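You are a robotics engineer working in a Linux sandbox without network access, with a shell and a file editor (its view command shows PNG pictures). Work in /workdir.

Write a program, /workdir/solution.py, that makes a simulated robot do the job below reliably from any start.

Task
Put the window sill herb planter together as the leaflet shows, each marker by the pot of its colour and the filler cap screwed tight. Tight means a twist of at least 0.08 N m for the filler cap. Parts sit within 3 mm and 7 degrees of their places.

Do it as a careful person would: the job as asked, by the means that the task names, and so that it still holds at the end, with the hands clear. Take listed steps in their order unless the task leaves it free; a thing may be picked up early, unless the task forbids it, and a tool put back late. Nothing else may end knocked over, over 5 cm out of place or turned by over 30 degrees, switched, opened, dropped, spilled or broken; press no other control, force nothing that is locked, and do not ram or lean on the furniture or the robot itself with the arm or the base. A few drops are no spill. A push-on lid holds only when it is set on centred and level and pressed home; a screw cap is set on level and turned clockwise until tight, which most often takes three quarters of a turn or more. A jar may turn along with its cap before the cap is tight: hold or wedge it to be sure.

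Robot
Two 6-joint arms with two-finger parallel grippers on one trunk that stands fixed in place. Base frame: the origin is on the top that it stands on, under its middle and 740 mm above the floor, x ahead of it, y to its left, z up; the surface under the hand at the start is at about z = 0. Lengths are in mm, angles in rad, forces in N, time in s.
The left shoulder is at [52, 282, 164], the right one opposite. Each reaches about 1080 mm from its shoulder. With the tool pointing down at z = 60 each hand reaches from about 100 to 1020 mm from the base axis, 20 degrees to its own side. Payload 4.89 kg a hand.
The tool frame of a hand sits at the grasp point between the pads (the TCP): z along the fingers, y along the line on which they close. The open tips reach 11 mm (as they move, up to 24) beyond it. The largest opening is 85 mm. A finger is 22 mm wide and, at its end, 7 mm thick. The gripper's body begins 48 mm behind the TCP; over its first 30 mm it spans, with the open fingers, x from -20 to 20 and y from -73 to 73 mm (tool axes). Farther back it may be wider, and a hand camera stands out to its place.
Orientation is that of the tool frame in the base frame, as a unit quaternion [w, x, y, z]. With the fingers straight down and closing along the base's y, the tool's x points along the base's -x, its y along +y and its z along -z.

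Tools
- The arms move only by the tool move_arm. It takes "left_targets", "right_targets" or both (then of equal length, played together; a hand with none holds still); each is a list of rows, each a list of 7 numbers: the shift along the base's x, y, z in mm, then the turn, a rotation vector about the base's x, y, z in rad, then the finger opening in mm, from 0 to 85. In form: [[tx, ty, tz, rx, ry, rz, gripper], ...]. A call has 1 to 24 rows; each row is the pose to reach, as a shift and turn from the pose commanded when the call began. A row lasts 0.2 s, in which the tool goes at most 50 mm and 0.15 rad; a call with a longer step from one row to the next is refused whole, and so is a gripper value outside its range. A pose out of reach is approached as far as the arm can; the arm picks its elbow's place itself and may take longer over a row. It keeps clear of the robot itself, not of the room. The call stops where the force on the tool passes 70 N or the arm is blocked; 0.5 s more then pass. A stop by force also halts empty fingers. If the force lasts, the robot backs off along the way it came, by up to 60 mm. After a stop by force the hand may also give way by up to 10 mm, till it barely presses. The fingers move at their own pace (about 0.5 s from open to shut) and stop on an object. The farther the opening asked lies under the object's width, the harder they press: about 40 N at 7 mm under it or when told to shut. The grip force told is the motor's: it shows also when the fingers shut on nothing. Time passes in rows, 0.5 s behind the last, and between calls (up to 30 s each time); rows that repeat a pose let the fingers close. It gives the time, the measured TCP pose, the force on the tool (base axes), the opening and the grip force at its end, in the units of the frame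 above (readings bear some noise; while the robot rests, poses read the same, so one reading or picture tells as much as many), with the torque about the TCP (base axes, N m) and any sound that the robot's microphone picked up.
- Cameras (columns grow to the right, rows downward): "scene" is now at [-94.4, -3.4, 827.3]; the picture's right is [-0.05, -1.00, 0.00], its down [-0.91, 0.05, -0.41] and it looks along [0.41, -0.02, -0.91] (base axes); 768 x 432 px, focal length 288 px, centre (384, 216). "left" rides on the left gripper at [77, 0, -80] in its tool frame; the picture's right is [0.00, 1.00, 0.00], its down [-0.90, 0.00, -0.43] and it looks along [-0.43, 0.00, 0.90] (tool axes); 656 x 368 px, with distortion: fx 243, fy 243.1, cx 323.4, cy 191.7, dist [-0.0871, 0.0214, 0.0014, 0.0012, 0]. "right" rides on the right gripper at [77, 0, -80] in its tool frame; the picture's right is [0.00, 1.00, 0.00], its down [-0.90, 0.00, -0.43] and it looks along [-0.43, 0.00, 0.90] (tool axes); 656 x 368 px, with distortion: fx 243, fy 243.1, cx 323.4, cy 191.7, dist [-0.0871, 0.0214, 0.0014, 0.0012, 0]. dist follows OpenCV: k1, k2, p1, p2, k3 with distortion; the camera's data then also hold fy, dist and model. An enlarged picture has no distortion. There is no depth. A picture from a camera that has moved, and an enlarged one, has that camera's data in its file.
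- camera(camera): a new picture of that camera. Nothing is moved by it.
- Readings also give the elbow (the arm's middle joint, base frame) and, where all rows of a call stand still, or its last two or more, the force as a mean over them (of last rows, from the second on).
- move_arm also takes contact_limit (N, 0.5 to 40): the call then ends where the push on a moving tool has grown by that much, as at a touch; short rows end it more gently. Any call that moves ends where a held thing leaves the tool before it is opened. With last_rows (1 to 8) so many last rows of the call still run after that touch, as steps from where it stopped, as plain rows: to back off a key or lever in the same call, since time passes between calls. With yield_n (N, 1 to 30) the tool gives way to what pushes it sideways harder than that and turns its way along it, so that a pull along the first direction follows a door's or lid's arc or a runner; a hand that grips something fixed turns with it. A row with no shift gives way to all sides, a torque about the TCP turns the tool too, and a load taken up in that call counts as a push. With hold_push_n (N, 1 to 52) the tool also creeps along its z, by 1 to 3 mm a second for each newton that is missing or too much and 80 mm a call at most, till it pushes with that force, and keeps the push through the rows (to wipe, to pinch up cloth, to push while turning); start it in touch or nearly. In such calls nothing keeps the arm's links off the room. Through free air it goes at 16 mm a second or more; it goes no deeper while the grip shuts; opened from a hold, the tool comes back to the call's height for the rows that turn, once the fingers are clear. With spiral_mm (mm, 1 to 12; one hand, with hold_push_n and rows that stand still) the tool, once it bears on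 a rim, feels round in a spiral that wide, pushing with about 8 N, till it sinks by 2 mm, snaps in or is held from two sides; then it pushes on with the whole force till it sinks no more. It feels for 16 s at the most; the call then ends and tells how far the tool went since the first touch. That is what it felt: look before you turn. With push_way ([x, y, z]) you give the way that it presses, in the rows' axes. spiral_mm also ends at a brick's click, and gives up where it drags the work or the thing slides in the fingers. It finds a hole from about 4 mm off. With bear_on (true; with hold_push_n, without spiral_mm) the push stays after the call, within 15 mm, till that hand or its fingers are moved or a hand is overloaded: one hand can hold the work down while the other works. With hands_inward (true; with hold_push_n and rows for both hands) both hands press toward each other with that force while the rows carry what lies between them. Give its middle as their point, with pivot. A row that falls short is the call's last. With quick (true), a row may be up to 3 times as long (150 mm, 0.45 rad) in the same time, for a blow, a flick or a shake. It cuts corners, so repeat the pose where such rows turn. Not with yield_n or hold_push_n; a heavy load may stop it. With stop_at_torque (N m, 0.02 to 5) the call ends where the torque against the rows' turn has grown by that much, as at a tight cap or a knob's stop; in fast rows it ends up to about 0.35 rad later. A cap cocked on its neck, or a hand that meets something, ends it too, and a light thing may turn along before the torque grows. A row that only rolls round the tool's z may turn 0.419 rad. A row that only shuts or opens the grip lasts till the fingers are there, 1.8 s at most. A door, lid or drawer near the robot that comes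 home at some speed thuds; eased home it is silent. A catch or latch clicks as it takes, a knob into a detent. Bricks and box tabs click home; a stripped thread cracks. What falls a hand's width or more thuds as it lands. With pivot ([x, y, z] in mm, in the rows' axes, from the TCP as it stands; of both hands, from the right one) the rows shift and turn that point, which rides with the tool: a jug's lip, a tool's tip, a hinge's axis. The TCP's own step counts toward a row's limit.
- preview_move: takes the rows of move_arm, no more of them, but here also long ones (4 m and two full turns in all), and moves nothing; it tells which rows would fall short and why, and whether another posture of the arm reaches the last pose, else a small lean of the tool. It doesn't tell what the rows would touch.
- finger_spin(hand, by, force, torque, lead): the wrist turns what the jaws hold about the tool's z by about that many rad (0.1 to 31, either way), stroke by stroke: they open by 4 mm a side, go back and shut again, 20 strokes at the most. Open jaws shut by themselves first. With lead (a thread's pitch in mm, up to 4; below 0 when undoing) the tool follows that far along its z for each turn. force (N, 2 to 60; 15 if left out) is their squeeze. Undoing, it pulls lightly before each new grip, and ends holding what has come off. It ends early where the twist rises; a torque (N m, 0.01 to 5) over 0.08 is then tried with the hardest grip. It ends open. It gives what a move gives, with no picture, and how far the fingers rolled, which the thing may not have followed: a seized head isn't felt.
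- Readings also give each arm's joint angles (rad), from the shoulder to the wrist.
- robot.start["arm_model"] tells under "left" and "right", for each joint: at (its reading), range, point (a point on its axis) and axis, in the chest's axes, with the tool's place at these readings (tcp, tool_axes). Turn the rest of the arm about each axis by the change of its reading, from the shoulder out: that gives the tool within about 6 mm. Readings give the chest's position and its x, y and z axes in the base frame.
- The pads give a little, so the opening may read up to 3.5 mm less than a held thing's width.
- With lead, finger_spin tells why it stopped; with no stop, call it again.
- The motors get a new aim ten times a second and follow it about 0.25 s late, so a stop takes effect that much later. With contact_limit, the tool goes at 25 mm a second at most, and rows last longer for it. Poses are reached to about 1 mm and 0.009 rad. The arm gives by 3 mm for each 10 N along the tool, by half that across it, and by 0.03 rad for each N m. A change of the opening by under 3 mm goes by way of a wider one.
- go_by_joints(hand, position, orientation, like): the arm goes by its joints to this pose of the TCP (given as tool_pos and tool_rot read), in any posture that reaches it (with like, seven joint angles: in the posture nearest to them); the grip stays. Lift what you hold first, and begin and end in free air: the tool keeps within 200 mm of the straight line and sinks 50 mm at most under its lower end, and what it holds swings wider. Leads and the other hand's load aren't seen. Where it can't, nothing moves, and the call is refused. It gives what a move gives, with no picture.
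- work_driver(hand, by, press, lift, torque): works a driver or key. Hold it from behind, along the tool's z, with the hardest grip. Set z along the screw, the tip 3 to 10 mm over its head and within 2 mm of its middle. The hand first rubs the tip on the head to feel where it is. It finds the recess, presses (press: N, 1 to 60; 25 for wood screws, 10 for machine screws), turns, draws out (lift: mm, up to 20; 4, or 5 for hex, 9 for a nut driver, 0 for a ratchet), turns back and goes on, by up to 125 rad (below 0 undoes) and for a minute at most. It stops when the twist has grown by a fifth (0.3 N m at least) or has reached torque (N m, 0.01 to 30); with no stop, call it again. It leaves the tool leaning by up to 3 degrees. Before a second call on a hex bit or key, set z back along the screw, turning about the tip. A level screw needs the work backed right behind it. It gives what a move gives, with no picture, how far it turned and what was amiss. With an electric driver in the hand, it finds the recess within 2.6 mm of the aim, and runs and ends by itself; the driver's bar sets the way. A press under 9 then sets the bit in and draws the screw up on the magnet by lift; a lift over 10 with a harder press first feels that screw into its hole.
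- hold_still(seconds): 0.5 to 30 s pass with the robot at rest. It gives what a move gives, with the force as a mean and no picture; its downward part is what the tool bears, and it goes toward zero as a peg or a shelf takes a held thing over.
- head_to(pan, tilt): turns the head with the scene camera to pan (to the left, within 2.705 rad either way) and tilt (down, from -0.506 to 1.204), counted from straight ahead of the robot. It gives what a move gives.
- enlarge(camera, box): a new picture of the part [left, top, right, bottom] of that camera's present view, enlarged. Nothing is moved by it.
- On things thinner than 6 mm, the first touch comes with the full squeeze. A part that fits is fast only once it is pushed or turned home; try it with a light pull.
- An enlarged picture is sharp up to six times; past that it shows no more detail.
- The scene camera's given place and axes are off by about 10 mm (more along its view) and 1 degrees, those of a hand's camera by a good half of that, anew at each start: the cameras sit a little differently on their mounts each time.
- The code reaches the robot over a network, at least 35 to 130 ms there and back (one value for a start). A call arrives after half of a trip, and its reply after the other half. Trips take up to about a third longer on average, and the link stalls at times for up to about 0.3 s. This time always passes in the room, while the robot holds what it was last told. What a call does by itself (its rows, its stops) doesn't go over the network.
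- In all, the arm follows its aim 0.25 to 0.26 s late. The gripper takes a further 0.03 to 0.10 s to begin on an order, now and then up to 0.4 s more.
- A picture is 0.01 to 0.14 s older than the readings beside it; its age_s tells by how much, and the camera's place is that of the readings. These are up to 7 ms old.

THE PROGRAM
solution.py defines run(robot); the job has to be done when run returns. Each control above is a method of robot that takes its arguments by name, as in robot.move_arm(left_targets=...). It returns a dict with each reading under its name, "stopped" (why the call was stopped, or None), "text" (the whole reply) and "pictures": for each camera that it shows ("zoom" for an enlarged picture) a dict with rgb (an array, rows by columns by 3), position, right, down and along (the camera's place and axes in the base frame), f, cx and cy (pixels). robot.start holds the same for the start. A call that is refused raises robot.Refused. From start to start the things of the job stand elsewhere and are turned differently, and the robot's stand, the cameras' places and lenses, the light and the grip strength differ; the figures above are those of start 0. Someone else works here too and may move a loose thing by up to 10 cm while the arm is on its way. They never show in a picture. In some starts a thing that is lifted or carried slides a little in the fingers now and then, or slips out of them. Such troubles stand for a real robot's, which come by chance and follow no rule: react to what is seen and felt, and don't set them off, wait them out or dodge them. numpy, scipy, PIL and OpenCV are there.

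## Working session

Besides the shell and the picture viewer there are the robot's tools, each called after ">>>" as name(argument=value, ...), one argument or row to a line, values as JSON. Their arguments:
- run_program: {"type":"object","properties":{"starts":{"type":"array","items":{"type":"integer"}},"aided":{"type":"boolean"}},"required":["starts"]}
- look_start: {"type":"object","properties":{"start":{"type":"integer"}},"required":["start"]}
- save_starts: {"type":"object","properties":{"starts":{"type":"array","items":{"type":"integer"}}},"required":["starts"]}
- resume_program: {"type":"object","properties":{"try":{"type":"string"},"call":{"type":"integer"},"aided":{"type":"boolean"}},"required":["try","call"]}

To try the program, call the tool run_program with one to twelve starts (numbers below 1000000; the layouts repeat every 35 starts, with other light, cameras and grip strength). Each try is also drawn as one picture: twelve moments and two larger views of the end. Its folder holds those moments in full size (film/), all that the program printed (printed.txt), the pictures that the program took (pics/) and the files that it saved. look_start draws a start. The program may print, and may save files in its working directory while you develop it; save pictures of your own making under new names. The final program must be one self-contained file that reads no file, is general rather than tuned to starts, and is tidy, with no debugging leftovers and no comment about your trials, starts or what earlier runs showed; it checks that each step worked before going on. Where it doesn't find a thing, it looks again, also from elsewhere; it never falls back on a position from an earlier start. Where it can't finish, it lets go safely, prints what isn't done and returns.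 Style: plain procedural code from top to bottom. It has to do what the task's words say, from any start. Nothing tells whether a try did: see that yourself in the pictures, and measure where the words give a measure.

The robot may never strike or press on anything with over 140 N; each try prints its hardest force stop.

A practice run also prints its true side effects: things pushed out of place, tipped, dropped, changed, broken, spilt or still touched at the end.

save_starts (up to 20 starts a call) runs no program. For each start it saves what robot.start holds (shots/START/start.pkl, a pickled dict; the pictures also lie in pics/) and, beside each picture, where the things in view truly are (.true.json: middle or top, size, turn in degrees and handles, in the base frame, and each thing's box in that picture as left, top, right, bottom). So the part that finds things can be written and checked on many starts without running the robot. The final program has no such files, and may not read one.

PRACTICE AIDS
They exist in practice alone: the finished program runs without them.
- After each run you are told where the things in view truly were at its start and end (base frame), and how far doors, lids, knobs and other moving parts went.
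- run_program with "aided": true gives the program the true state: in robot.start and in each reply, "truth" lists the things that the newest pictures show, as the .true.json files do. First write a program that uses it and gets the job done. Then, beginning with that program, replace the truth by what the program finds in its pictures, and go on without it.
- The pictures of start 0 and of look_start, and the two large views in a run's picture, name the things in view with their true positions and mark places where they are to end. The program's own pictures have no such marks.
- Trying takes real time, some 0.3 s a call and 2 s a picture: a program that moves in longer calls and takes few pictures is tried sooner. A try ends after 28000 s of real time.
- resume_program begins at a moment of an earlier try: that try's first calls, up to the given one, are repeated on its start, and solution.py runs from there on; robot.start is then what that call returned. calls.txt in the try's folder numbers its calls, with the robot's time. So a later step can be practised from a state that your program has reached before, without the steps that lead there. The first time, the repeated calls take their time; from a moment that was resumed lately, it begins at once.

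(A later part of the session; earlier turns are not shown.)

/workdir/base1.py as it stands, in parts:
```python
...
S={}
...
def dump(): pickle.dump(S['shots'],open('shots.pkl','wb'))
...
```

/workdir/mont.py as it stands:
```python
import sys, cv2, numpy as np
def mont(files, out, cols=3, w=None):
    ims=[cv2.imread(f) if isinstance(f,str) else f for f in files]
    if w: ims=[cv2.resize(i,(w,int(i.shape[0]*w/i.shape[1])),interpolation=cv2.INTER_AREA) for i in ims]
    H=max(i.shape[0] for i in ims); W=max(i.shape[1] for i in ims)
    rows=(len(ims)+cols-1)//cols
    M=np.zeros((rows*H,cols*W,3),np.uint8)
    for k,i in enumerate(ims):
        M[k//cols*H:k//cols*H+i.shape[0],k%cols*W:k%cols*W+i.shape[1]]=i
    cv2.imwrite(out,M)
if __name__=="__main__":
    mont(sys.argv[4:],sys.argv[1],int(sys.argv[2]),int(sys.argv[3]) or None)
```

```bash
mkdir -p /workdir/src && cd /workdir/src && cat > a_shapes.py <<'E'
"""Puts the window sill herb planter together in the order of its leaflet.

Lengths are in mm, angles in rad, and poses are 4 x 4 matrices in the base frame.
Every part is a dict with its kind and its pose as last seen by a hand camera.
"""
from types import SimpleNamespace

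import cv2
import numpy as np
from scipy.spatial.transform import Rotation

HANDS = ("left", "right")
HERBS = ("basil", "sage", "chives")
now = SimpleNamespace()


class Trouble(Exception):
    """A step did not work."""


# ---------------------------------------------------------------- poses

def pose_at(x=0.0, y=0.0, z=0.0, yaw=0.0):
    return twist([x, y, z, 0, 0, yaw])


def twist(step):
    """The pose that a shift and a rotation vector describe."""
    pose = np.eye(4)
    pose[:3, :3] = Rotation.from_rotvec(step[3:]).as_matrix()
    pose[:3, 3] = step[:3]
    return pose


def inverse(pose):
    return np.linalg.inv(pose)


def apply(pose, points):
    return np.asarray(points, float) @ pose[:3, :3].T + pose[:3, 3]


def shifted(pose, x=0.0, y=0.0, z=0.0):
    return pose_at(x, y, z) @ pose


def turn_between(first, second):
    return Rotation.from_matrix(second[:3, :3] @ first[:3, :3].T).as_rotvec()


def distance(first, second):
    return np.linalg.norm(first[:3, 3] - second[:3, 3])


def yaw_of(pose):
    return np.arctan2(pose[1, 0], pose[0, 0])


def tilt_of(pose):
    return np.arccos(np.clip(pose[2, 2], -1, 1))


def wrap(angle):
    return (angle + np.pi) % (2 * np.pi) - np.pi


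def ramp(value, low, high):
    return np.clip((value - low) / (high - low), 0, 1)


# ---------------------------------------------------------------- shapes

def spaced(low, high, gap):
    return np.linspace(low, high, int(np.ceil((high - low) / gap)) + 1)


def circle(radius, z, x=0.0, y=0.0, count=48):
    angle = np.arange(count) * 2 * np.pi / count
    return np.column_stack([x + radius * np.cos(angle), y + radius * np.sin(angle), np.full(count, z)])


def cone(foot_radius, top_radius, foot, top, x=0.0, y=0.0):
    """Points on the skin of an upright, cut-off cone."""
    return np.vstack([circle(np.interp(z, (foot, top), (foot_radius, top_radius)), z, x, y)
                      for z in spaced(foot, top, 10)])


def block(length, width, foot, top):
    """Points on the sides and the top of a box."""
    grid = np.meshgrid(spaced(-length / 2, length / 2, 8), spaced(-width / 2, width / 2, 8), spaced(foot, top, 10))
    x, y, z = (axis.ravel() for axis in grid)
    return np.column_stack([x, y, z])[(abs(x) == length / 2) | (abs(y) == width / 2) | (z == top)]


def round_hole(radius, z, x=0.0, y=0.0, count=32):
    """Points on the edge of a hole, each with the way that leads off the material."""
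    points = circle(radius, z, x, y, count)
    return np.hstack([points, ([x, y, z] - points) / radius])


def square_edge(length, width, z, x=0.0, y=0.0, outward=1, gap=7, share=0.92):
    """Points on the edge of a rectangle, each with the way that leads off the material."""
    rows = []
    for side in (-1, 1):
        rows += [[x + u, y + side * width / 2, z, 0, side * outward, 0]
                 for u in spaced(-length / 2, length / 2, gap) * share]
        rows += [[x + side * length / 2, y + v, z, side * outward, 0, 0]
                 for v in spaced(-width / 2, width / 2, gap / 2) * share]
    return np.array(rows)


# Places on the lid, from the middle of its top, and on the holder, from the middle of its foot.
HERB_X = {"basil": -106, "sage": -30, "chives": 46}
POT_Y, SLOT_Y, GAUGE, NECK = 10, -34, (113, 26), (113, -18)
LID_TOP = 72
MARKER_SOCKETS, TUBE_SOCKET, STICK_SOCKET = ((-55, -30, 10), (0, -30, 10), (55, -30, 10)), (-35, 30, 8), (35, 30, 8)

LID_EDGES = np.vstack([square_edge(300, 100, 0), round_hole(8.4, 0, *GAUGE, count=20)]
                      + [round_hole(23.4, 0, x, POT_Y) for x in HERB_X.values()]
                      + [square_edge(12.8, 4.4, 0, x, SLOT_Y, -1, gap=4, share=0.6) for x in HERB_X.values()])

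# body: convex pieces whose silhouette has the colour; extra: pieces that only take room;
# edges: sharp edges and the measure that falls across them.
SHAPES = {
    "trough": dict(colour="white", body=[], extra=[block(300, 100, 0, 66)],
                   edges=(square_edge(300, 100, 66, share=0.8), "bright")),
    "lid": dict(colour="wood", body=[], extra=[block(300, 100, -6, 0), block(291, 91, -13, -6), cone(11.4, 11.4, 0, 12, *NECK)],
                edges=(LID_EDGES, "bright")),
    "holder": dict(colour="wood", body=[block(170, 110, 0, 28)], extra=[]),
    "cap": dict(colour="blue", body=[cone(15.7, 15.7, 0, 16)], extra=[]),
    "tube": dict(colour="pale", body=[cone(8, 8, 0, 53), cone(10.3, 10.3, 53, 81)], extra=[],
                 edges=(round_hole(4.6, 81), "bright")),
    "stick": dict(colour="red", body=[cone(4, 4, 0, 77), np.vstack([circle(4, 77), cone(6.3, 6.3, 80, 95)])], extra=[]),
    "cup": dict(colour="dark", body=[cone(18, 23, 0, 44), cone(26, 26, 44, 59)], extra=[],
                edges=(round_hole(20.5, 59, count=64), "lit")),
}
for herb, colour, height in zip(HERBS, ("green", "purple", "yellow"), (102, 102, 114)):
    SHAPES[herb + " pot"] = dict(colour=colour, body=[cone(15, 20, 0, 50), cone(23, 23, 50, 64)],
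                                 extra=[cone(14, 18, 66, height)])
    SHAPES[herb + " marker"] = dict(colour=colour, body=[block(12, 4, 0, 18), block(34, 4, 18, 40)], extra=[])


def pieces(part):
    shape = SHAPES[part["kind"]]
    return [apply(part["pose"], piece) for piece in shape["body"] + shape["extra"]]


def skin(part):
    return np.vstack(pieces(part))


def fingertip(opening):
    """How far the fingertips reach beyond the TCP."""
    return np.sqrt(57.5 ** 2 - (opening / 2 - 5.5) ** 2) - 33


def hand_boxes(opening):
    """The gripper, its camera and the wrist as boxes in the tool frame: rows of lowest and highest corner."""
    tip, inner = fingertip(opening), opening / 2
    finger = np.array([[[-11, inner, tip - 8], [11, inner + 7.5, tip]],
                       [[-11, inner, tip - 30], [11, inner + 15, tip - 8]],
                       [[-15, inner, tip - 46], [15, inner + 22, tip - 30]],
                       [[-20, 0, -78], [20, max(62, inner + 32), tip - 46]]])
    finger[3, 0, 1] = 0.7 * inner
    mirrored = np.sort(finger * [1, -1, 1], axis=1)
    rest = [[[-20, -45, -78], [20, 45, -48]], [[-44, -44, -190], [44, 44, -78]],
            [[44, -24, -115], [97, 24, -62]], [[-62, -62, -300], [62, 62, -190]]]
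    return np.vstack([finger, mirrored, rest])


def box_corners(box):
    return np.array(np.meshgrid(*box.T)).reshape(3, -1).T
E
cat > b_vision.py <<'E'


# ---------------------------------------------------------------- pictures

TABLE_COLOUR = np.array([74.0, 101.0, 132.0])
WHOLE_VIEW = [0, 0, 656, 368]


def tone(rgb, name):
    """How much each pixel, balanced on the table's colour, is of the named kind (about 0 to 1)."""
    red, green, blue = (rgb[..., channel] + 5 for channel in range(3))
    warm, cool = np.log(red / green), np.log(blue / green)
    if name == "bright":
        return red / 200
    if name == "lit":
        return np.log(green) / 2
    if name == "black":
        return ramp(blue, 55, 25)
    if name == "dark":
        return ramp(blue, 130, 40)
    if name == "white":
        return ramp(red, 80, 140) * ramp(cool, -0.17, -0.07) * ramp(warm, -0.3, -0.2)
    if name == "wood":
        return ramp(warm - cool, -0.1, 0.25) * ramp(red, 40, 80)
    if name == "pale":
        return ramp(cool - warm, -0.2, 0.25)
    if name == "blue":
        return ramp(cool - warm, 0.2, 1.2)
    if name == "red":
        return ramp(warm, 0.2, 0.5) * ramp(cool, 0.45, 0.25)
    if name == "green":
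        return ramp(warm, -0.15, -0.4) * ramp(cool, 0.05, -0.25)
    if name == "purple":
        return ramp(warm, -0.22, 0.0) * ramp(cool, 0.15, 0.38)
    if name == "yellow":
        return ramp(cool + warm, -0.25, -0.55) * ramp(warm, -0.35, -0.15) * ramp(cool, -0.3, -0.55)
    return ramp(warm, -0.14, -0.22) * ramp(warm, -0.6, -0.5) * ramp(cool, 0.1, 0.17) * ramp(cool, 0.5, 0.42)


def camera_frame(picture):
    axes, _, back = np.linalg.svd(np.column_stack([picture["right"], picture["down"], picture["along"]]))
    frame = pose_at(*picture["position"])
    frame[:3, :3] = axes @ back
    return frame


def new_shot(hand, picture, tool_pose, opening):
    shot = dict(hand=hand, frame=camera_frame(picture), f=picture["f"], tool=tool_pose, opening=opening,
                centre=np.array([picture["cx"], picture["cy"]]) - 0.5, rgb=picture["rgb"].astype(np.float32))
    if hand not in now.gain:
        now.gain[hand] = TABLE_COLOUR / table_colour(shot)
    shot["rgb"] *= now.gain[hand]
    return shot


def table_colour(shot):
    """The colour that this camera gives the table."""
    spots = np.array([[x, y, 0] for x in range(0, 480, 6) for y in range(-400, 400, 6)])
    pixels = project(shot, spots)
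    colours = sample(shot["rgb"], pixels[lookup(free_view(shot), pixels)]) + 5
    chroma = np.log(colours[:, ::2] / colours[:, 1:2])
    bluish = chroma[:, 1] - chroma[:, 0]
    return np.median(colours[abs(bluish - np.percentile(bluish, 75)) < 0.12], axis=0) - 5


def eye(shot):
    return shot["frame"] @ now.mount[shot["hand"]]


def project(shot, points):
    seen = apply(inverse(eye(shot)), points)
    return shot["f"] * seen[..., :2] / np.maximum(seen[..., 2:], 5) + shot["centre"]


def sample(image, pixels):
    grid = pixels.astype(np.float32).reshape(-1, pixels.shape[-2] if pixels.ndim > 2 else 1, 2)
    values = cv2.remap(image, grid, None, cv2.INTER_LINEAR, borderMode=cv2.BORDER_REPLICATE)
    return values.reshape(pixels.shape[:-1] + image.shape[2:])


def lookup(mask, pixels):
    """The mask at these pixels; False outside of the picture."""
    column, row = np.moveaxis(np.rint(pixels).astype(int), -1, 0)
    inside = (column >= 0) & (column < mask.shape[1]) & (row >= 0) & (row < mask.shape[0])
    return inside & (mask[row * inside, column * inside] > 0)


def paint(mask, shot, points, value, rim=0):
    """Fills the outline of a convex piece, widened by rim pixels."""
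    outline = cv2.convexHull(np.rint(project(shot, points).clip(-9000, 9000)).astype(np.int32))
    cv2.fillConvexPoly(mask, outline, value)
    if rim >= 1:
        cv2.polylines(mask, [outline], True, value, int(2 * rim))
    return mask


def free_view(shot):
    """Where the hand's own fingers leave the view free."""
    mask = np.ones(shot["rgb"].shape[:2], np.uint8)
    slack = np.array([[-1, 0, -1], [1, 0, 1]]) if shot["hand"] in now.calibrated else np.array([[-7], [7]])
    for box in hand_boxes(shot["opening"] + 1)[:9]:
        paint(mask, shot, apply(shot["tool"], box_corners(box + slack)), 0)
    return mask


# ---------------------------------------------------------------- fitting a shape to pictures

def silhouette(part, shot):
    """Points on the part's silhouette, and the way out of it in the picture."""
    solids = pieces(part)
    outlines = [project(shot, solid) for solid in solids]
    hulls = [cv2.convexHull(pixels.astype(np.float32), returnPoints=False).ravel() for pixels in outlines]
    points, ways = [], []
    for index in range(len(SHAPES[part["kind"]]["body"])):
        solid, pixels, hull = solids[index], outlines[index], hulls[index]
        others = [outlines[k][hulls[k]].astype(np.float32) for k in range(len(solids)) if k != index]
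        sides = pixels[np.roll(hull, -1)] - pixels[hull]
        lengths = np.linalg.norm(sides, axis=1)
        along = (np.arange(64) + 0.5) / 64 * lengths.sum()
        side = np.searchsorted(np.cumsum(lengths), along)
        share = (np.cumsum(lengths)[side] - along) / lengths[side]
        spots = solid[hull[side]] * share[:, None] + solid[np.roll(hull, -1)[side]] * (1 - share[:, None])
        outward = sides[side, ::-1] * [1, -1] / lengths[side, None]
        bare = [all(cv2.pointPolygonTest(other, tuple(pixel), False) < 0 for other in others)
                for pixel in project(shot, spots) + outward * 0.5]
        points.append(spots[bare])
        ways.append(outward[bare])
    return np.vstack(points), np.vstack(ways)


def sharp_edges(part, shot):
    """Points on the part's sharp edges, and the way off the material in the picture."""
    edges, pose = SHAPES[part["kind"]]["edges"][0], part["pose"]
    points = apply(pose, edges[:, :3])
    pixels = project(shot, points)
    along = project(shot, apply(pose, edges[:, :3] + np.cross(edges[:, 3:], [0, 0, 0.1]))) - pixels
    outward = along[:, ::-1] * [-1, 1] / (np.linalg.norm(along, axis=1, keepdims=True) + 1e-9)
    facing = (eye(shot)[:3, 3] - points) @ pose[:3, 2] > 15
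    return points[facing], outward[facing]


def cover(part, shot):
    """For each pixel, the height of what stands before the part there."""
    top = np.where(free_view(shot) > 0, -1000, 1000).astype(np.float32)
    solids = [solid for other in now.parts if other is not part.get("self", part) and other["pose"] is not None
              for solid in pieces(other)]
    for solid in solids:
        height = solid[:, 2].max()
        if height < eye(shot)[2, 3] - 20:
            top = np.maximum(top, paint(np.full_like(top, -1000), shot, solid, height))
    return top


def measure_edges(part, shot, top, reach):
    """Seeks the picture's edges within reach of the shape's.

    Gives the shape's points, the normals of the planes through the camera and the edges found,
    each point's distance from its plane in mm and in pixels, and how many points were in view."""
    shape, camera = SHAPES[part["kind"]], eye(shot)
    groups = [(*silhouette(part, shot), shape["colour"])] if shape["body"] else []
    if "edges" in shape:
        groups.append((*sharp_edges(part, shot), shape["edges"][1]))
    found, in_view = [], 0
    for points, outward, colour in groups:
        pixels = project(shot, points)
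        shown = lookup(np.ones_like(top[6:, 6:]), pixels - 3)
        if shown.any():
            shown &= sample(top, pixels) < points[:, 2] + 3
        if not shown.any():
            continue
        points, outward, pixels = points[shown], outward[shown], pixels[shown]
        in_view += len(points)
        scale = shot["f"] / np.median(apply(inverse(camera), points)[:, 2])
        span = max(reach * scale, 2.5)
        step = max(span / 14, 0.4)
        half = max(2, round(max(1.2, 0.3 * scale) / step))
        offsets = np.arange(-round(span / step) - 2 * half, round(span / step) + 2 * half + 1) * step
        profile = sample(shot["rgb"], pixels[:, None] + outward[:, None] * offsets[:, None])
        level = tone(profile, colour)
        fall = level[:, :-4 * half] + level[:, half:-3 * half] - level[:, 3 * half:-half] - level[:, 4 * half:]
        change = sum(np.linalg.norm(profile[:, 2 * half - k:-2 * half - k] - profile[:, 2 * half + k:len(offsets) - 2 * half + k], axis=2)
                     for k in range(1, half + 1))
        strength = change * np.sqrt(np.maximum(fall, 0))
        rows, best = np.arange(len(points)), strength[:, 1:-1].argmax(axis=1) + 1
        before, peak, after = (strength[rows, best + k] for k in (-1, 0, 1))
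        real = (peak >= np.maximum(before, after)) & (fall[rows, best] > 0.2)
        offset = offsets[best + 2 * half] + step * 0.5 * (before - after) / np.minimum(before - 2 * peak + after, -1e-6)
        line = np.column_stack([outward * shot["f"], -((pixels - shot["centre"]) * outward).sum(axis=1) - offset])
        normals = line / np.linalg.norm(line, axis=1, keepdims=True) @ camera[:3, :3].T
        miss = ((points - camera[:3, 3]) * normals).sum(axis=1)
        found.append(np.column_stack([points, normals, miss, offset])[real])
    found = np.vstack(found + [np.zeros((0, 8))])
    return found[:, :3], found[:, 3:6], found[:, 6], found[:, 7], in_view


def sensitivity(points, normals, frame):
    """How the points' distances change with a small twist in the frame."""
    return np.hstack([normals @ frame[:3, :3], np.cross(points - frame[:3, 3], normals) @ frame[:3, :3]])


def robust_step(rows, miss, spread, so_far, scale, trust=500.0):
    """The step that best removes the misses, where each unknown is likely to stay within its spread."""
    step, prior = np.zeros(len(spread)), 1 / (np.asarray(spread) + 1e-6) ** 2
    for _ in range(5):
        weighted = rows.T * trust / max(len(miss), 1) / (1 + ((miss + rows @ step) / scale) ** 2)
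        step = -np.linalg.solve(weighted @ rows + np.diag(prior), weighted @ miss + prior * so_far)
    return step


def fit(part, shots, spread, frame=None, reach=10, start=None):
    """The pose in which the part matches the shots best, and the share of its outline that agrees.

    The spread tells how freely it may shift and turn along the axes of the frame."""
    trial = dict(part, self=part, pose=part["pose"] if start is None else start)
    frame = pose_at(*trial["pose"][:3, 3]) if frame is None else frame
    covers, so_far = [cover(trial, shot) for shot in shots], np.zeros(6)
    for span in [r for r in (18, 14, 10, 7, 5, 3.5, 2.5) if r <= reach] + [1.8, 1.2, 1.2]:
        found = [measure_edges(trial, shot, top, span) for shot, top in zip(shots, covers)]
        points, normals, miss, pixels = (np.concatenate([f[k] for f in found]) for k in range(4))
        step = robust_step(sensitivity(points, normals, frame), miss, spread, so_far, max(span / 5, 0.3))
        trial["pose"] = frame @ twist(step) @ inverse(frame) @ trial["pose"]
        frame, so_far = frame @ twist(step), so_far + step
    agree = np.sum((abs(miss) < 0.7) | (abs(pixels) < 1))
    return trial["pose"], agree / max(sum(f[4] for f in found), 40)


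def fit_mount(hand, lid, shots):
    """Finds how the camera sits on its hand, along with the lid's place, from views out of several sides."""
    spread = [9, 9, 0, 0, 0, 0.1] + [6] * 3 + [0.02] * 3
    views = [fit(lid, [shot], [20, 20, 8, 0.02, 0.02, 0.1], reach=14)[0] for shot in shots]
    mount, so_far = np.zeros(6), np.zeros(12)
    anchors = [apply(inverse(eye(shot)) @ view, LID_EDGES[::5, :3]) for shot, view in zip(shots, views)]
    for span in (0, 0, 0, 3.5, 2.5, 1.8, 1.2, 1.2):
        rows, misses = [], []
        for shot, anchor in zip(shots, anchors):
            if span:
                points, normals, miss = measure_edges(lid, shot, cover(lid, shot), span)[:3]
            else:
                points = np.tile(apply(lid["pose"], LID_EDGES[::5, :3]), (2, 1))
                normals = np.vstack([np.cross(anchor, axis) for axis in np.eye(3)[:2]]) @ eye(shot)[:3, :3].T
                normals /= np.linalg.norm(normals, axis=1, keepdims=True)
                miss = ((points - eye(shot)[:3, 3]) * normals).sum(axis=1)
            rows.append(np.hstack([sensitivity(points, normals, lid["pose"]), -sensitivity(points, normals, eye(shot))]))
            misses.append(miss)
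        step = robust_step(np.vstack(rows), np.concatenate(misses), spread, so_far, max(span / 6, 0.25) if span else 5, 5000)
        so_far += step
        lid["pose"] = lid["pose"] @ twist(step[:6])
        now.mount[hand] = now.mount[hand] @ twist(step[6:])
    return min(fit(lid, [shot], np.zeros(6), reach=1)[1] for shot in shots)


# ---------------------------------------------------------------- searching the table

CELL, MAP_X, MAP_Y = 3.0, np.arange(-90, 720, 3.0), np.arange(-600, 690, 3.0)
MAP = np.stack(np.meshgrid(MAP_X, MAP_Y, indexing="ij"), axis=-1)


def overhead(shots, colour, z, hidden):
    """A map of how much the shots show of the colour at height z, leaving out the hidden parts."""
    total, weights = np.zeros(MAP.shape[:2]), np.zeros(MAP.shape[:2])
    spots = np.dstack([MAP, np.full(MAP.shape[:2], z)])
    for shot in shots:
        level = tone(shot["rgb"], colour).astype(np.float32)
        for part in hidden:
            for solid in pieces(part):
                paint(level, shot, solid, 0.4 if colour == "blue" else 0, rim=2)
        pixels, ray = project(shot, spots), eye(shot)[:3, 3] - spots
        weight = lookup(free_view(shot), pixels) * (ray[..., 2] / np.linalg.norm(ray, axis=2)) ** 4
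        total += weight * sample(level, pixels)
        weights += weight
    return (total / (weights + 0.05)).astype(np.float32)


def stencil(kind, attitude):
    """Weights that favour the part's plan and the lack of its colour around it."""
    size = 2 * int(np.ptp(skin(dict(kind=kind, pose=attitude))[:, :2], axis=0).max() * 0.55 / CELL + 8) + 1
    inside = np.zeros((size, size), np.uint8)
    for solid in SHAPES[kind]["body"] or SHAPES[kind]["extra"]:
        plan = apply(attitude, solid)[:, 1::-1] / CELL + size // 2
        cv2.fillConvexPoly(inside, cv2.convexHull(np.rint(plan * 16).astype(np.int32)), 1, shift=4)
    if kind == "cup" and attitude[2, 2] > 0.9:
        inside = cv2.erode(inside, cv2.getStructuringElement(cv2.MORPH_ELLIPSE, (5, 5)))
    around = cv2.dilate(inside, cv2.getStructuringElement(cv2.MORPH_ELLIPSE, (11, 11))) - inside
    weights = inside / inside.sum() - around / around.sum()
    if kind == "lid":
        holes = np.zeros_like(inside)
        for x in HERB_X.values():
            middle = apply(attitude, [x, POT_Y, 0])[1::-1] / CELL + size // 2
            cv2.circle(holes, tuple(np.rint(middle).astype(int).tolist()), round(20 / CELL), 1, -1)
        weights = weights / 2 + (inside - holes) / (inside - holes).sum() / 2 - holes / holes.sum() / 2
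    return weights.astype(np.float32)


def candidates(part, shots, attitudes, colour, z, count=4):
    """The likeliest poses of the part on the table, each with its score."""
    hidden = [other for other in now.parts if other is not part and other["pose"] is not None]
    level = overhead(shots, colour, z, hidden)
    best, choice = np.full(level.shape, -1, np.float32), np.zeros(level.shape, int)
    for index, attitude in enumerate(attitudes):
        score = cv2.filter2D(level, -1, stencil(part["kind"], attitude), borderType=cv2.BORDER_CONSTANT)
        choice[score > best] = index
        best = np.maximum(best, score)
    found = []
    for _ in range(count):
        cell = np.unravel_index(best.argmax(), best.shape)
        found.append((best[cell], shifted(attitudes[choice[cell]], *MAP[cell])))
        best[np.linalg.norm(MAP - MAP[cell], axis=2) < 45] = -1
    return found
E
cat > /workdir/off.py <<'E'
import sys,pickle,json,time
exec(open('/workdir/src/a_shapes.py').read()+open('/workdir/src/b_vision.py').read())
np.set_printoptions(suppress=True,linewidth=200,precision=2)
from mont import mont
def reset():
    now.gain={}; now.mount={h:np.eye(4) for h in HANDS}; now.calibrated=set(); now.parts=[]
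def old_shots(run,width=None):
    out=[]
    for s in pickle.load(open(f'/workdir/runs/{run}/shots.pkl','rb')):
        if s['hand']=='scene': continue
        T=pose_at(*s['pose'][0]); T[:3,:3]=s['pose'][1]
        sh=new_shot(s['hand'],s['pic'],T,width or 0); sh['tag']=s['tag']; sh['truth']=s.get('truth'); out.append(sh)
    return out
def start_truth(n):
    d={}
    for c in('scene','left','right'):
        j=json.load(open(f'/workdir/shots/{n}/pics/000_{c}.true.json')); j=j if isinstance(j,list) else j['things']
        for t in j: d[(t['name'],tuple(t['centre']))]=t
    return list(d.values())
NAME={'trough':'planter trough','lid':'planter lid','holder':'parts holder','cap':'filler cap','tube':'gauge tube','stick':'float stick','cup':'wick cup'}
def err(kind,pose,truth):
    ts=[t for t in truth if t['name']==NAME.get(kind,kind)]
    if not ts: return 'no truth'
    t=min(ts,key=lambda t:np.hypot(*(np.array(t['centre'][:2])-pose[:2,3])))
    return np.r_[pose[:2,3]-t['centre'][:2], np.degrees(wrap(yaw_of(pose)-np.radians(t['yaw']))) if kind in('lid','trough','holder') or 'marker' in kind else 0].round(1)
def draw(shot,parts,scale=1,span=2.5):
    im=np.ascontiguousarray(np.clip(shot['rgb']*1.15,0,255).astype(np.uint8)[...,::-1])
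    fv=free_view(shot); im[cv2.morphologyEx(fv,cv2.MORPH_GRADIENT,np.ones((2,2)))>0]=(0,120,120)
    im=cv2.resize(im,None,fx=scale,fy=scale,interpolation=cv2.INTER_CUBIC)
    for p in parts:
        pts,n,miss,px,nv=measure_edges(p,shot,cover(p,shot),span)
        sh=SHAPES[p['kind']]
        al=np.vstack(([silhouette(p,shot)[0]] if sh['body'] else [])+([sharp_edges(p,shot)[0]] if 'edges' in sh else []))
        for q in project(shot,al): cv2.circle(im,tuple(np.clip((q+.5)*scale*16-8,-1e6,1e6).astype(int).tolist()),12,(0,0,255),-1,cv2.LINE_AA,4)
        for q,m,x in zip(project(shot,pts),miss,px):
            cv2.circle(im,tuple(((q+.5)*scale*16-8).astype(int).tolist()),16,(0,255,0) if abs(m)<.7 or abs(x)<1 else (0,255,255),-1,cv2.LINE_AA,4)
    return im
E
cat > /workdir/t9.py <<'E'
from off import *
SEARCH={'lid':('wood',13,13,72),'trough':('white',60,0,36),'holder':('wood',26,0,36),'cap':('blue',12,0,1),'chives pot':('yellow',52,0,1),'sage pot':('purple',56,0,1),'basil pot':('green',56,0,1),'cup':('black',57,0,1)}
for n in map(int,sys.argv[1:]):
    reset(); shots=old_shots(f'010_start{n}'); truth=start_truth(n); print('start',n,now.gain)
    for kind in ['lid','trough','holder','cap','chives pot','sage pot','basil pot','cup','cup','cup']:
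        col,z,foot,k=SEARCH[kind]; part=dict(kind=kind,pose=None); t0=time.time()
        c=candidates(part,shots,[pose_at(z=foot,yaw=i*np.pi/36) for i in range(k)],col,z,3); t1=time.time()
        out=[]
        for s,p in c[:2]:
            q=[fit(part,[sh],[10,10,0,0,0,.1*(k>1)],start=p,reach=14) for sh in shots]
            b=max(q,key=lambda a:a[1]); out.append(f"{s:.2f} {err(kind,p,truth)} fit {err(kind,b[0],truth)} q {np.sort([a[1] for a in q])[::-1][:3]}")
        part['pose']=c[0][1]; now.parts.append(part)
        print(f'  {kind:10s}',out[0],'| next',f'{c[1][0]:.2f}',out[1].split('q')[1],f'{t1-t0:.1f}s {time.time()-t1:.1f}s')
E
cd /workdir && python3 t9.py 1 3 13
```

```text
start 1 {'left': array([1.09, 0.94, 0.88]), 'right': array([0.88, 0.82, 0.8 ])}
  lid        0.73 [-5. -3.  1.] fit [-1.3  8.5 -2.5] q [0.25 0.16 0.12] | next 0.49  [0.09 0.07 0.07] 0.7s 0.2s
  trough     0.56 [  -4.   -2. -178.] fit [ -7.3  -6.9 179.9] q [0.55 0.54 0.5 ] | next 0.48  [0.45 0.4  0.32] 0.4s 0.1s
  holder     0.58 [ -7.   1. 179.] fit [ -7.9  -0.9 179.8] q [0.94 0.92 0.75] | next 0.43  [0.51 0.47 0.46] 0.5s 0.1s
  cap        0.48 [-5. -4.  0.] fit [-9.1 -1.6  0. ] q [0.94 0.91 0.89] | next 0.21  [0.33 0.   0.  ] 0.1s 0.1s
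  chives pot 0.14 [-1. -6.  0.] fit [0.3 1.1 0. ] q [0.68 0.67 0.6 ] | next 0.14  [0.25 0.16 0.12] 0.1s 0.2s
  sage pot   0.48 [-1. -2.  0.] fit [ 5.7 -2.5  0. ] q [0.9  0.86 0.7 ] | next 0.05  [0.13 0.   0.  ] 0.1s 0.2s
  basil pot  0.57 [ 0. -2.  0.] fit [-5.5 -5.   0. ] q [0.79 0.75 0.61] | next 0.06  [0.22 0.11 0.09] 0.1s 0.2s
  cup        0.64 [ 2. -2.  0.] fit [ -3.6 -12.3   0. ] q [0.45 0.38 0.37] | next 0.59  [0.4  0.4  0.29] 0.1s 0.3s
  cup        0.59 [ 1. -2.  0.] fit [-5.8 -2.3  0. ] q [0.4  0.4  0.29] | next 0.34  [0.68 0.4  0.33] 0.1s 0.3s
  cup        0.34 [-11.   0.   0.] fit [-12.2  -8.1   0. ] q [0.68 0.4  0.33] | next 0.32  [0.31 0.21 0.12] 0.1s 0.3s
start 3 {'left': array([0.88, 0.89, 0.86]), 'right': array([0.9 , 0.85, 0.85])}
  lid        0.69 [-3. -4. -1.] fit [ 2.8 18.4  7.8] q [0.25 0.1  0.1 ] | next 0.47  [0.17 0.12 0.07] 0.7s 0.2s
  trough     0.44 [  -4.    1. -179.] fit [  -0.3    9.9 -179.9] q [0.6  0.5  0.48] | next 0.40  [0.22 0.1  0.  ] 0.4s 0.1s
  holder     0.66 no truth fit no truth q [0.96 0.65 0.61] | next 0.53  [0.56 0.47 0.42] 0.5s 0.2s
  cap        0.43 [3. 1. 0.] fit [ 1.8 -2.4  0. ] q [0.95 0.92 0.89] | next 0.24  [0.04 0.   0.  ] 0.1s 0.1s
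  chives pot 0.18 [-8.  0.  0.] fit [-3.7 -0.7  0. ] q [0.54 0.53 0.52] | next 0.04  [0.12 0.08 0.  ] 0.1s 0.2s
  sage pot   0.42 [0. 5. 0.] fit [-5.  -2.3  0. ] q [0.85 0.81 0.77] | next 0.07  [0.18 0.   0.  ] 0.1s 0.2s
  basil pot  0.60 [-1.  5.  0.] fit [-2.5  0.3  0. ] q [0.9  0.67 0.6 ] | next 0.04  [0.2  0.19 0.  ] 0.1s 0.2s
  cup        0.62 [-1.  3.  0.] fit [-3.   5.4  0. ] q [0.4  0.33 0.18] | next 0.53  [0.4  0.3  0.29] 0.1s 0.3s
  cup        0.53 [-5.  1.  0.] fit [ -1.3 -18.5   0. ] q [0.4  0.3  0.29] | next 0.53  [0.47 0.44 0.  ] 0.1s 0.3s
  cup        0.53 [-5.  5.  0.] fit [-9.4  1.4  0. ] q [0.47 0.44 0.  ] | next 0.37  [0.15 0.1  0.  ] 0.1s 0.3s
start 13 {'left': array([1.13, 1.07, 1.04]), 'right': array([0.79, 0.8 , 0.83])}
  lid        0.70 [-1.  4. -2.] fit [10.7  1.8 -4.6] q [0.16 0.13 0.13] | next 0.48  [0.28 0.2  0.1 ] 0.6s 0.2s
  trough     0.60 [ -1.   2. 179.] fit [  -6.6   -3.4 -179.6] q [0.52 0.51 0.5 ] | next 0.49  [0.5  0.46 0.35] 0.4s 0.1s
  holder     0.63 no truth fit no truth q [0.69 0.69 0.62] | next 0.43  [0.59 0.57 0.55] 0.5s 0.1s
  cap        0.44 [-1.  3.  0.] fit [4.7 0.7 0. ] q [0.97 0.8  0.75] | next 0.18  [0.16 0.   0.  ] 0.1s 0.1s
  chives pot 0.29 [-10.   2.   0.] fit [ 0.2 10.4  0. ] q [0.91 0.56 0.  ] | next 0.12  [0.26 0.16 0.13] 0.1s 0.2s
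  sage pot   0.56 [-4.  1.  0.] fit [-3.2  5.7  0. ] q [0.94 0.73 0.64] | next 0.08  [0.12 0.   0.  ] 0.1s 0.2s
  basil pot  0.69 [-2. -3.  0.] fit [-3.3 10.9  0. ] q [0.87 0.69 0.61] | next 0.06  [0.21 0.17 0.13] 0.1s 0.2s
  cup        0.69 [-3. -2.  0.] fit [ 1.4 11.4  0. ] q [0.34 0.28 0.23] | next 0.58  [0.39 0.32 0.26] 0.1s 0.3s
  cup        0.58 [ 1. -4.  0.] fit [-3.4  5.8  0. ] q [0.39 0.32 0.26] | next 0.55  [0.46 0.36 0.32] 0.1s 0.3s
  cup        0.55 [ 1. -2.  0.] fit [-5.8  8.2  0. ] q [0.46 0.36 0.32] | next 0.46  [0.17 0.1  0.  ] 0.1s 0.3s
```

```bash
cd /workdir && sed -i 's/outward = along\[:, ::-1\] \* \[-1, 1\]/outward = along[:, ::-1] * [1, -1]/' src/b_vision.py && cat > t10.py <<'E'
from off import *
reset(); old_shots('010_start1'); now.gain={'left':np.array([1.05,1.03,1.03]),'right':np.array([1.1,1.08,1.08])}
sh=old_shots('004_start0',85); x=pickle.load(open('cal0.pkl','rb')); print(x[:16])
for h in HANDS:
    v=[s for s in sh if s['tag'].startswith('lid') and s['hand']==h]
    lid=dict(kind='lid',pose=pose_at(223,4,13,np.radians(88))); now.parts=[lid]
    t=time.time(); q=fit_mount(h,lid,v[:3]); now.calibrated.add(h); m=now.mount[h]
    print(h,len(v),q,lid['pose'][:3,3],np.degrees(yaw_of(lid['pose'])),m[:3,3],Rotation.from_matrix(m[:3,:3]).as_rotvec()*1000,time.time()-t)
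    for s in v: p,q=fit(lid,[s],[9,9,9,0,0,.1]); print('   ',p[:3,3],np.degrees(yaw_of(p)).round(2),round(q,2))
pickle.dump(now.mount,open('mount0.pkl','wb'))
mont([draw(s,[lid]) for s in sh if s['tag'].startswith('lid')][:4],'v/m.png',2)
E
python3 t10.py
```

```text
[219.38   8.13   1.51  12.96  -0.38   6.13  -2.2    0.    -0.    -0.     0.94   1.95  -2.29  -0.    -0.     0.01]
left 8 0.9935483870967742 [219.35   7.43  13.  ] 85.22641049311147 [ 1.15  1.77 -2.58] [-1.46 -8.48 31.87] 0.09607553482055664
    [219.39   7.45  12.89] 85.22 1.0
    [219.35   7.42  13.08] 85.22 0.99
    [219.31   7.41  13.07] 85.24 1.0
    [219.54   6.99  12.87] 85.25 1.0
    [218.66   6.31  13.14] 85.22 0.98
    [219.15   7.16  12.95] 85.22 1.0
    [219.31   7.13  12.85] 85.24 0.97
    [219.25   7.36  13.22] 85.22 0.99
right 16 0.9773462783171522 [217.19   7.02  13.  ] 86.24589456193213 [-1.48  4.41 -3.22] [ 4.17 -4.32 -2.15] 0.11149001121520996
    [217.22   7.03  12.95] 86.24 0.99
    [217.19   6.87  13.03] 86.25 0.99
    [217.17   7.17  12.89] 86.25 0.98
    [217.48  10.22  12.74] 86.23 0.99
    [218.42  10.6   12.62] 86.27 1.0
    [217.05   6.97  12.9 ] 86.26 1.0
    [219.05   5.57  12.68] 86.28 1.0
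    [220.62   5.82  12.32] 86.24 0.99
    [221.88   7.92  12.74] 86.22 0.97
    [219.78   5.67  12.7 ] 86.26 0.99
    [216.98   7.09  12.86] 86.25 0.99
    [217.32   6.58  13.59] 86.23 0.98
    [217.26   7.11  13.07] 86.25 1.0
    [217.17   7.    12.72] 86.23 0.98
    [217.11   6.97  13.14] 86.25 0.97
    [217.41   7.    12.71] 86.29 0.98
```

```bash
cd /workdir && cat > t10.py <<'E'
from off import *
reset(); now.gain={'left':np.array([1.05,1.03,1.03]),'right':np.array([1.1,1.08,1.08])}
sh=old_shots('004_start0',85); x=pickle.load(open('cal0.pkl','rb'))
h='right'
v=[s for s in sh if s['tag'].startswith('lid') and s['hand']==h]
for i,s in enumerate(v): print(i,s['tool'][:3,3],np.degrees(yaw_of(s['tool']@np.diag([-1,1,-1,1]))).round(0),np.degrees(np.pi-tilt_of(s['tool'])).round(0),s['f'])
for idx in ([0,3,6],[1,4,7],[0,4,8],[2,4,9],[1,8],[4,7],list(range(16))):
    now.mount[h]=np.eye(4); now.calibrated=set()
    lid=dict(kind='lid',pose=pose_at(223,4,13,np.radians(88))); now.parts=[lid]
    q=fit_mount(h,lid,[v[i] for i in idx]); now.calibrated.add(h); m=now.mount[h]
    P=np.array([fit(lid,[s],[9,9,0,0,0,.1])[0][:2,3] for s in v])
    print(idx[:4],round(q,2),lid['pose'][:3,3],np.degrees(yaw_of(lid['pose'])).round(2),m[:3,3],Rotation.from_matrix(m[:3,:3]).as_rotvec()*1000,'max dev',abs(P-[219.38,8.13]).max(0))
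h='left'; now.mount[h]=np.eye(4)
lid=dict(kind='lid',pose=pose_at(223,4,13,np.radians(88))); now.parts=[lid]
v=[s for s in sh if s['tag'].startswith('lid') and s['hand']==h]
q=fit_mount(h,lid,v); m=now.mount[h];print(round(q,2),lid['pose'][:3,3],np.degrees(yaw_of(lid['pose'])).round(2),m[:3,3],Rotation.from_matrix(m[:3,:3]).as_rotvec()*1000)
pickle.dump(now.mount,open('mount0.pkl','wb'))
E
python3 t10.py
```

```text
0 [251.    7.3 159. ] 0.0 0.0 270.6
1 [250.6   8.1 100.2] 0.0 0.0 270.6
2 [280.5 -59.4 129.1] 0.0 0.0 270.6
3 [230.8  -0.4 199.5] -69.0 0.0 270.6
4 [229.8 -20.  219.8] -90.0 0.0 270.6
5 [250.3  -0.4 199.5] 0.0 0.0 270.6
6 [249.9  30.3 199.6] 57.0 0.0 270.6
7 [230.2  30.4 219.3] 90.0 0.0 270.6
8 [200.2  20.5 160.3] 143.0 0.0 270.6
9 [249.5   0.2 200.4] 69.0 0.0 270.6
10 [249.9   0.  199.9] 0.0 0.0 270.6
11 [301.6  -1.3 158.9] 0.0 20.0 270.6
12 [240.9   0.2 160. ] 0.0 0.0 270.6
13 [271.1 108.7  79.2] 0.0 0.0 620.2
14 [269.6  -1.4  80.2] 0.0 0.0 620.2
15 [269.4 -81.7  79.6] 0.0 0.0 620.2
[0, 3, 6] 0.98 [219.58   8.02  13.  ] 87.12 [-1.13  5.69 -2.46] [  0.26   2.05 -15.85] max dev [1.33 0.52]
[1, 4, 7] 0.98 [219.46   7.84  13.  ] 87.92 [-1.59  6.06 -2.4 ] [  1.91   7.67 -28.54] max dev [2.82 0.93]
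[0, 4, 8] 0.97 [219.52   8.42  13.  ] 84.67 [ 1.19  5.76 -2.56] [  1.13 -16.97  22.48] max dev [3.02 1.16]
[2, 4, 9] 0.98 [219.6    8.36  13.  ] 86.11 [-0.26  6.19 -2.44] [ 2.76 -5.25  0.28] max dev [0.39 0.42]
[1, 8] 0.97 [219.3    8.25  13.  ] 86.29 [-0.06  5.89 -2.42] [ 1.88 -4.27 -3.1 ] max dev [0.41 0.38]
[4, 7] 0.98 [219.54   8.17  13.  ] 86.26 [-0.24  5.64 -2.74] [ 0.74 -4.71 -2.38] max dev [0.32 0.43]
[0, 1, 2, 3] 0.97 [219.44   8.23  13.  ] 86.3 [-0.24  6.02 -2.46] [ 2.05 -4.22 -3.05] max dev [0.24 0.34]
0.97 [218.91   6.92  13.  ] 86.41 [-0.09  1.31 -2.74] [-1.99 -0.5  12.97]
```

```bash
cd /workdir && cat > t11.py <<'E'
from off import *
reset(); now.gain={'left':np.array([1.05,1.03,1.03]),'right':np.array([1.1,1.08,1.08])}
x=pickle.load(open('cal0.pkl','rb')); now.mount={'right':twist(x[4:10]),'left':twist(x[10:16])}; now.calibrated=set(HANDS)
sh=old_shots('012_start0',85); S={}
for s in sh: S.setdefault(s['tag'],s)
lid=dict(kind='lid',pose=pose_at(412.2,-43.6,72,np.radians(-101.3))); cap=dict(kind='cap',pose=lid['pose']@pose_at(*NECK,0)); now.parts=[lid,cap]
ims=[]
for tag,kind,w,zf,seat in (('tubehover','tube',20.4,89-8,(*GAUGE,-53)),('stickhover','stick',12.6,107-8,(*GAUGE,-48)),('cuphover','cup',50.7,64,(-106,10,-44)),('pothover','basil pot',45.6,70,(-106,10,-35)),('markerhover','basil marker',34.3,58.8-10,(-106,-34,-18))):
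    s=S[tag]; s['opening']=w
    part=dict(kind=kind,pose=s['tool']@np.diag([-1.,1,-1,1])@pose_at(z=-zf,yaw=-np.pi/2)); now.parts.append(part)
    lid['pose'],ql=fit(lid,[s],[9,9,0,0,0,.05])
    p,q=fit(part,[s],[2,.3,6,0.01,.08,0.0],frame=s['tool']@pose_at(z=12),reach=5); d=inverse(s['tool'])@p@inverse(inverse(s['tool'])@part['pose']); part['pose']=p
    print(tag,'lid',lid['pose'][:2,3],round(ql,2),'q',round(q,2),'foot in tool',(inverse(s['tool'])@p)[:3,3],'exp z',zf,'rot',np.degrees(Rotation.from_matrix(d[:3,:3]).as_rotvec()),'foot on lid',(inverse(lid['pose'])@p)[:3,3]-[*seat[:2],0])
    ims.append(draw(s,[lid,part],2.5)[250:,400:1150]); part['pose']=lid['pose']@pose_at(*seat)
s=S['markerin']; s['opening']=46
for part in now.parts[1:]:
    p,q=fit(part,[s],[.4,.4,6,.05,.05,0],reach=5); print(part['kind'],round(q,2),(inverse(part['pose'])@p)[:3,3],np.degrees(tilt_of(p)).round(1))
ims.append(draw(s,now.parts,2.5)[150:650,:750])
mont(ims,'v/m.png',3,640)
E
python3 t11.py
```

```text
tubehover lid [412.13 -43.53] 0.99 q 0.71 foot in tool [-0.45  0.35 80.16] exp z 81 rot [-0.07 -0.45 -0.  ] foot on lid [-0.89  1.4  13.24]
stickhover lid [412.29 -43.6 ] 0.99 q 0.78 foot in tool [ -2.63   0.61 102.68] exp z 99 rot [-0.22  0.77  0.  ] foot on lid [-1.71  1.5  31.41]
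cuphover lid [412.78 -43.86] 0.84 q 0.8 foot in tool [-0.35 -0.23 64.69] exp z 64 rot [ 0.17  1.62 -0.  ] foot on lid [-0.61  1.    8.41]
pothover lid [413.4 -43.1] 0.94 q 0.95 foot in tool [-2.16  0.24 73.54] exp z 70 rot [-0.31  0.5   0.  ] foot on lid [-0.51  1.53 19.36]
markerhover lid [413.   -42.91] 0.91 q 0.77 foot in tool [-1.13 -0.26 51.7 ] exp z 48.8 rot [0.28 0.97 0.  ] foot on lid [-0.25  1.8   4.81]
cap 0.98 [-0.25  0.66 -0.83] 2.5
tube 0.89 [-0.19  0.23  1.4 ] 1.4
stick 0.93 [ 0.28  0.33 -4.33] 2.6
cup 0.65 [-0.12  0.05 -0.91] 2.0
basil pot 0.3 [-0.05  0.55 -1.13] 3.6
basil marker 0.82 [0.03 0.77 1.26] 1.2
```

View /workdir/v/m.png

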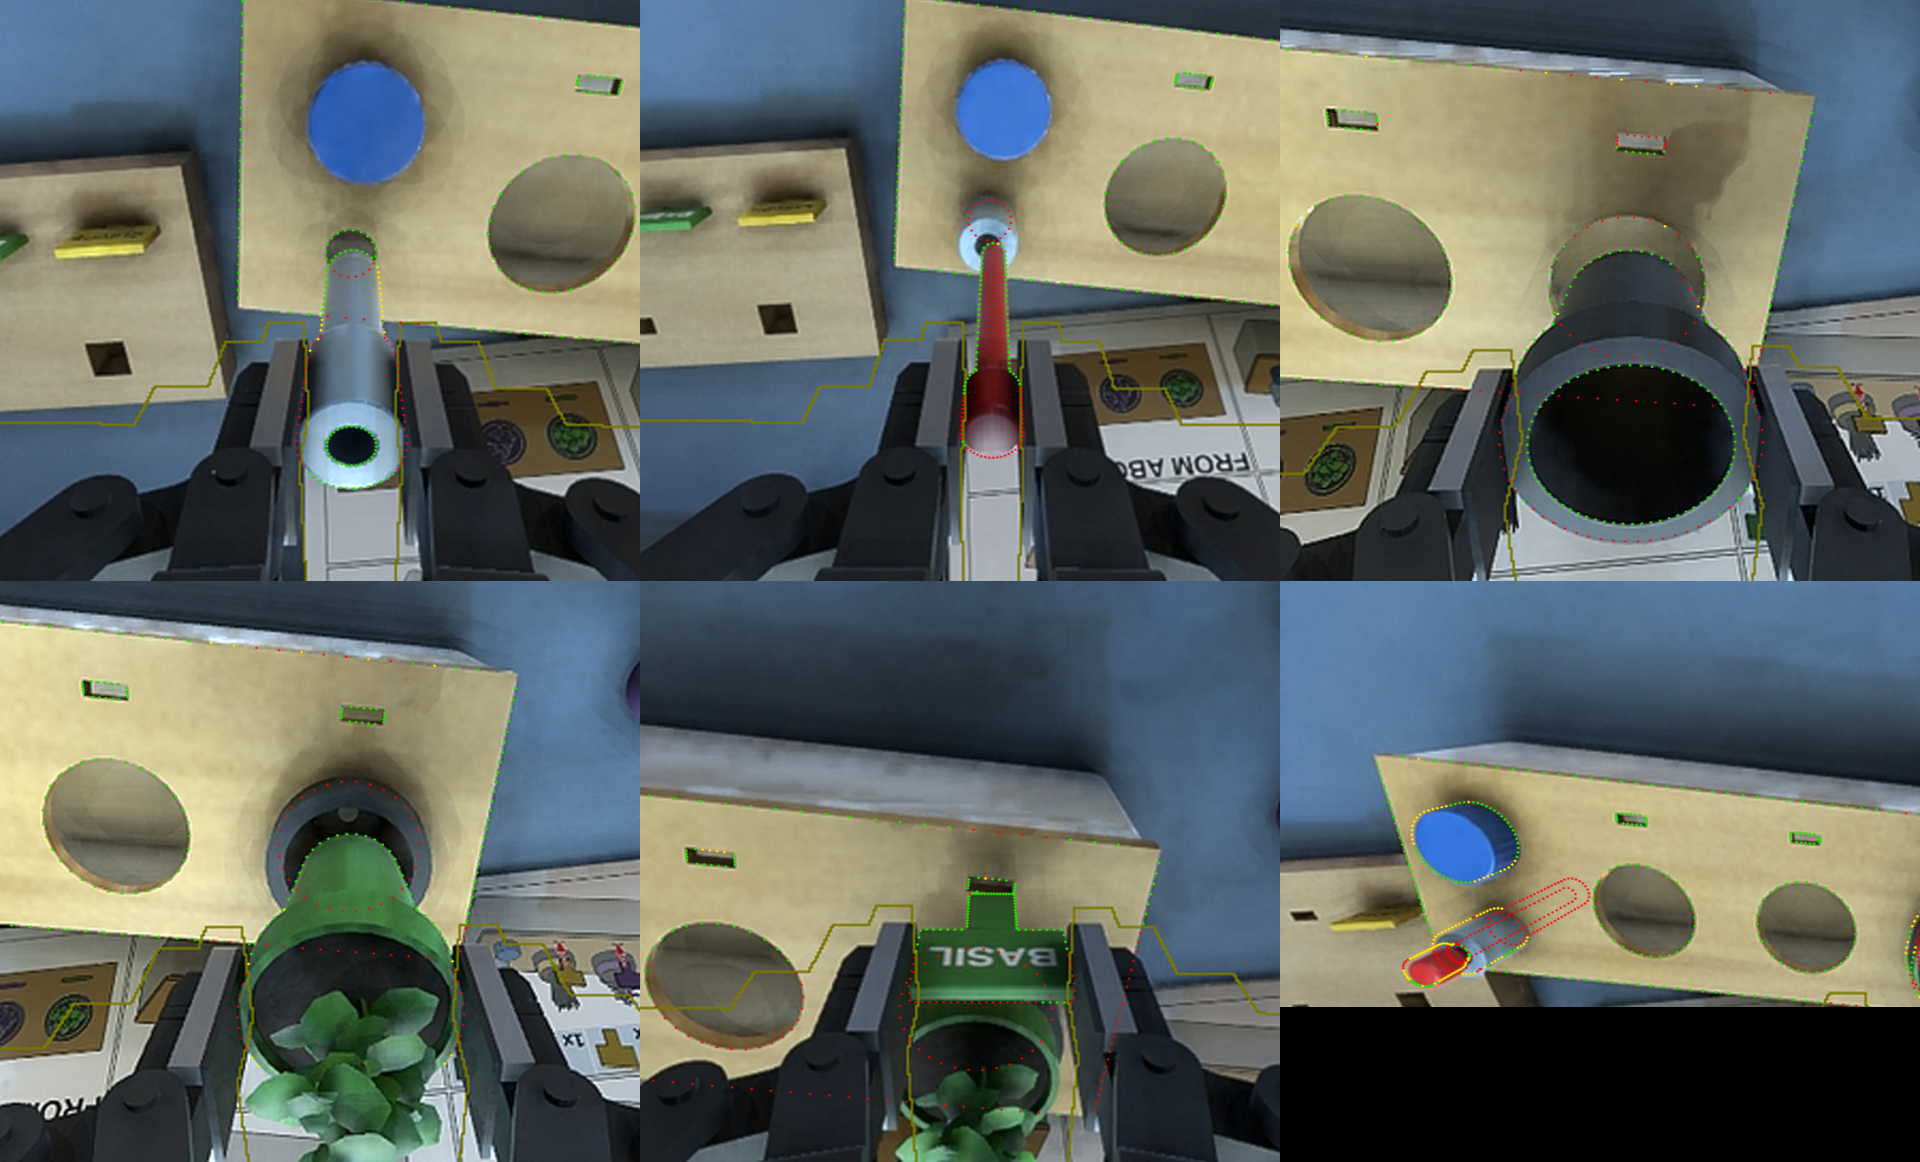

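```bash
cd /workdir && cat > t12.py <<'E'
from off import *
reset(); now.gain={'left':np.array([1.05,1.03,1.03]),'right':np.array([1.1,1.08,1.08])}
x=pickle.load(open('cal0.pkl','rb')); now.mount={'right':twist(x[4:10]),'left':twist(x[10:16])}; now.calibrated=set(HANDS)
sh=old_shots('009_start0',85); S={}
for s in sh: S.setdefault(s['tag'],s)
print(list(S))
ims=[]
for tag,kind,w,zf in (('tubeheld','tube',20.4,92),('stickheld','stick',12.6,106)):
    s=S[tag]; s['opening']=w
    part=dict(kind=kind,pose=s['tool']@np.diag([-1.,1,-1,1])@pose_at(z=-zf,yaw=-np.pi/2)); now.parts=[part]
    p,q=fit(part,[s],[.3,.3,6,0.01,.08,0.0],frame=s['tool']@pose_at(z=12),reach=5); part['pose']=p
    print(tag,q,(inverse(s['tool'])@p)[:3,3],zf)
    ims.append(draw(s,[part],1)[:,150:500])
raw=[s for s in pickle.load(open('runs/009_start0/shots.pkl','rb')) if s['hand']=='scene']
for t in('stick','marker'):
    im=[s for s in raw if s['tag']==t][0]['pic']['rgb'][...,::-1]; print(im.shape); ims.append(np.ascontiguousarray(im[:,200:560]))
mont(ims,'v/m.png',4)
E
python3 t12.py
```

```text
['lidon', 'tubeheld', 'stickheld', 'markerheld', 'cup', 'cupheld', 'sage', 'sageheld', 'chives', 'chivesheld', 'basil', 'basilheld']
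tubeheld 0.37735849056603776 [-0.87 -1.82 90.91] 92
stickheld 0.8478260869565217 [ -1.1    0.28 106.94] 106
(432, 768, 3)
(432, 768, 3)
```

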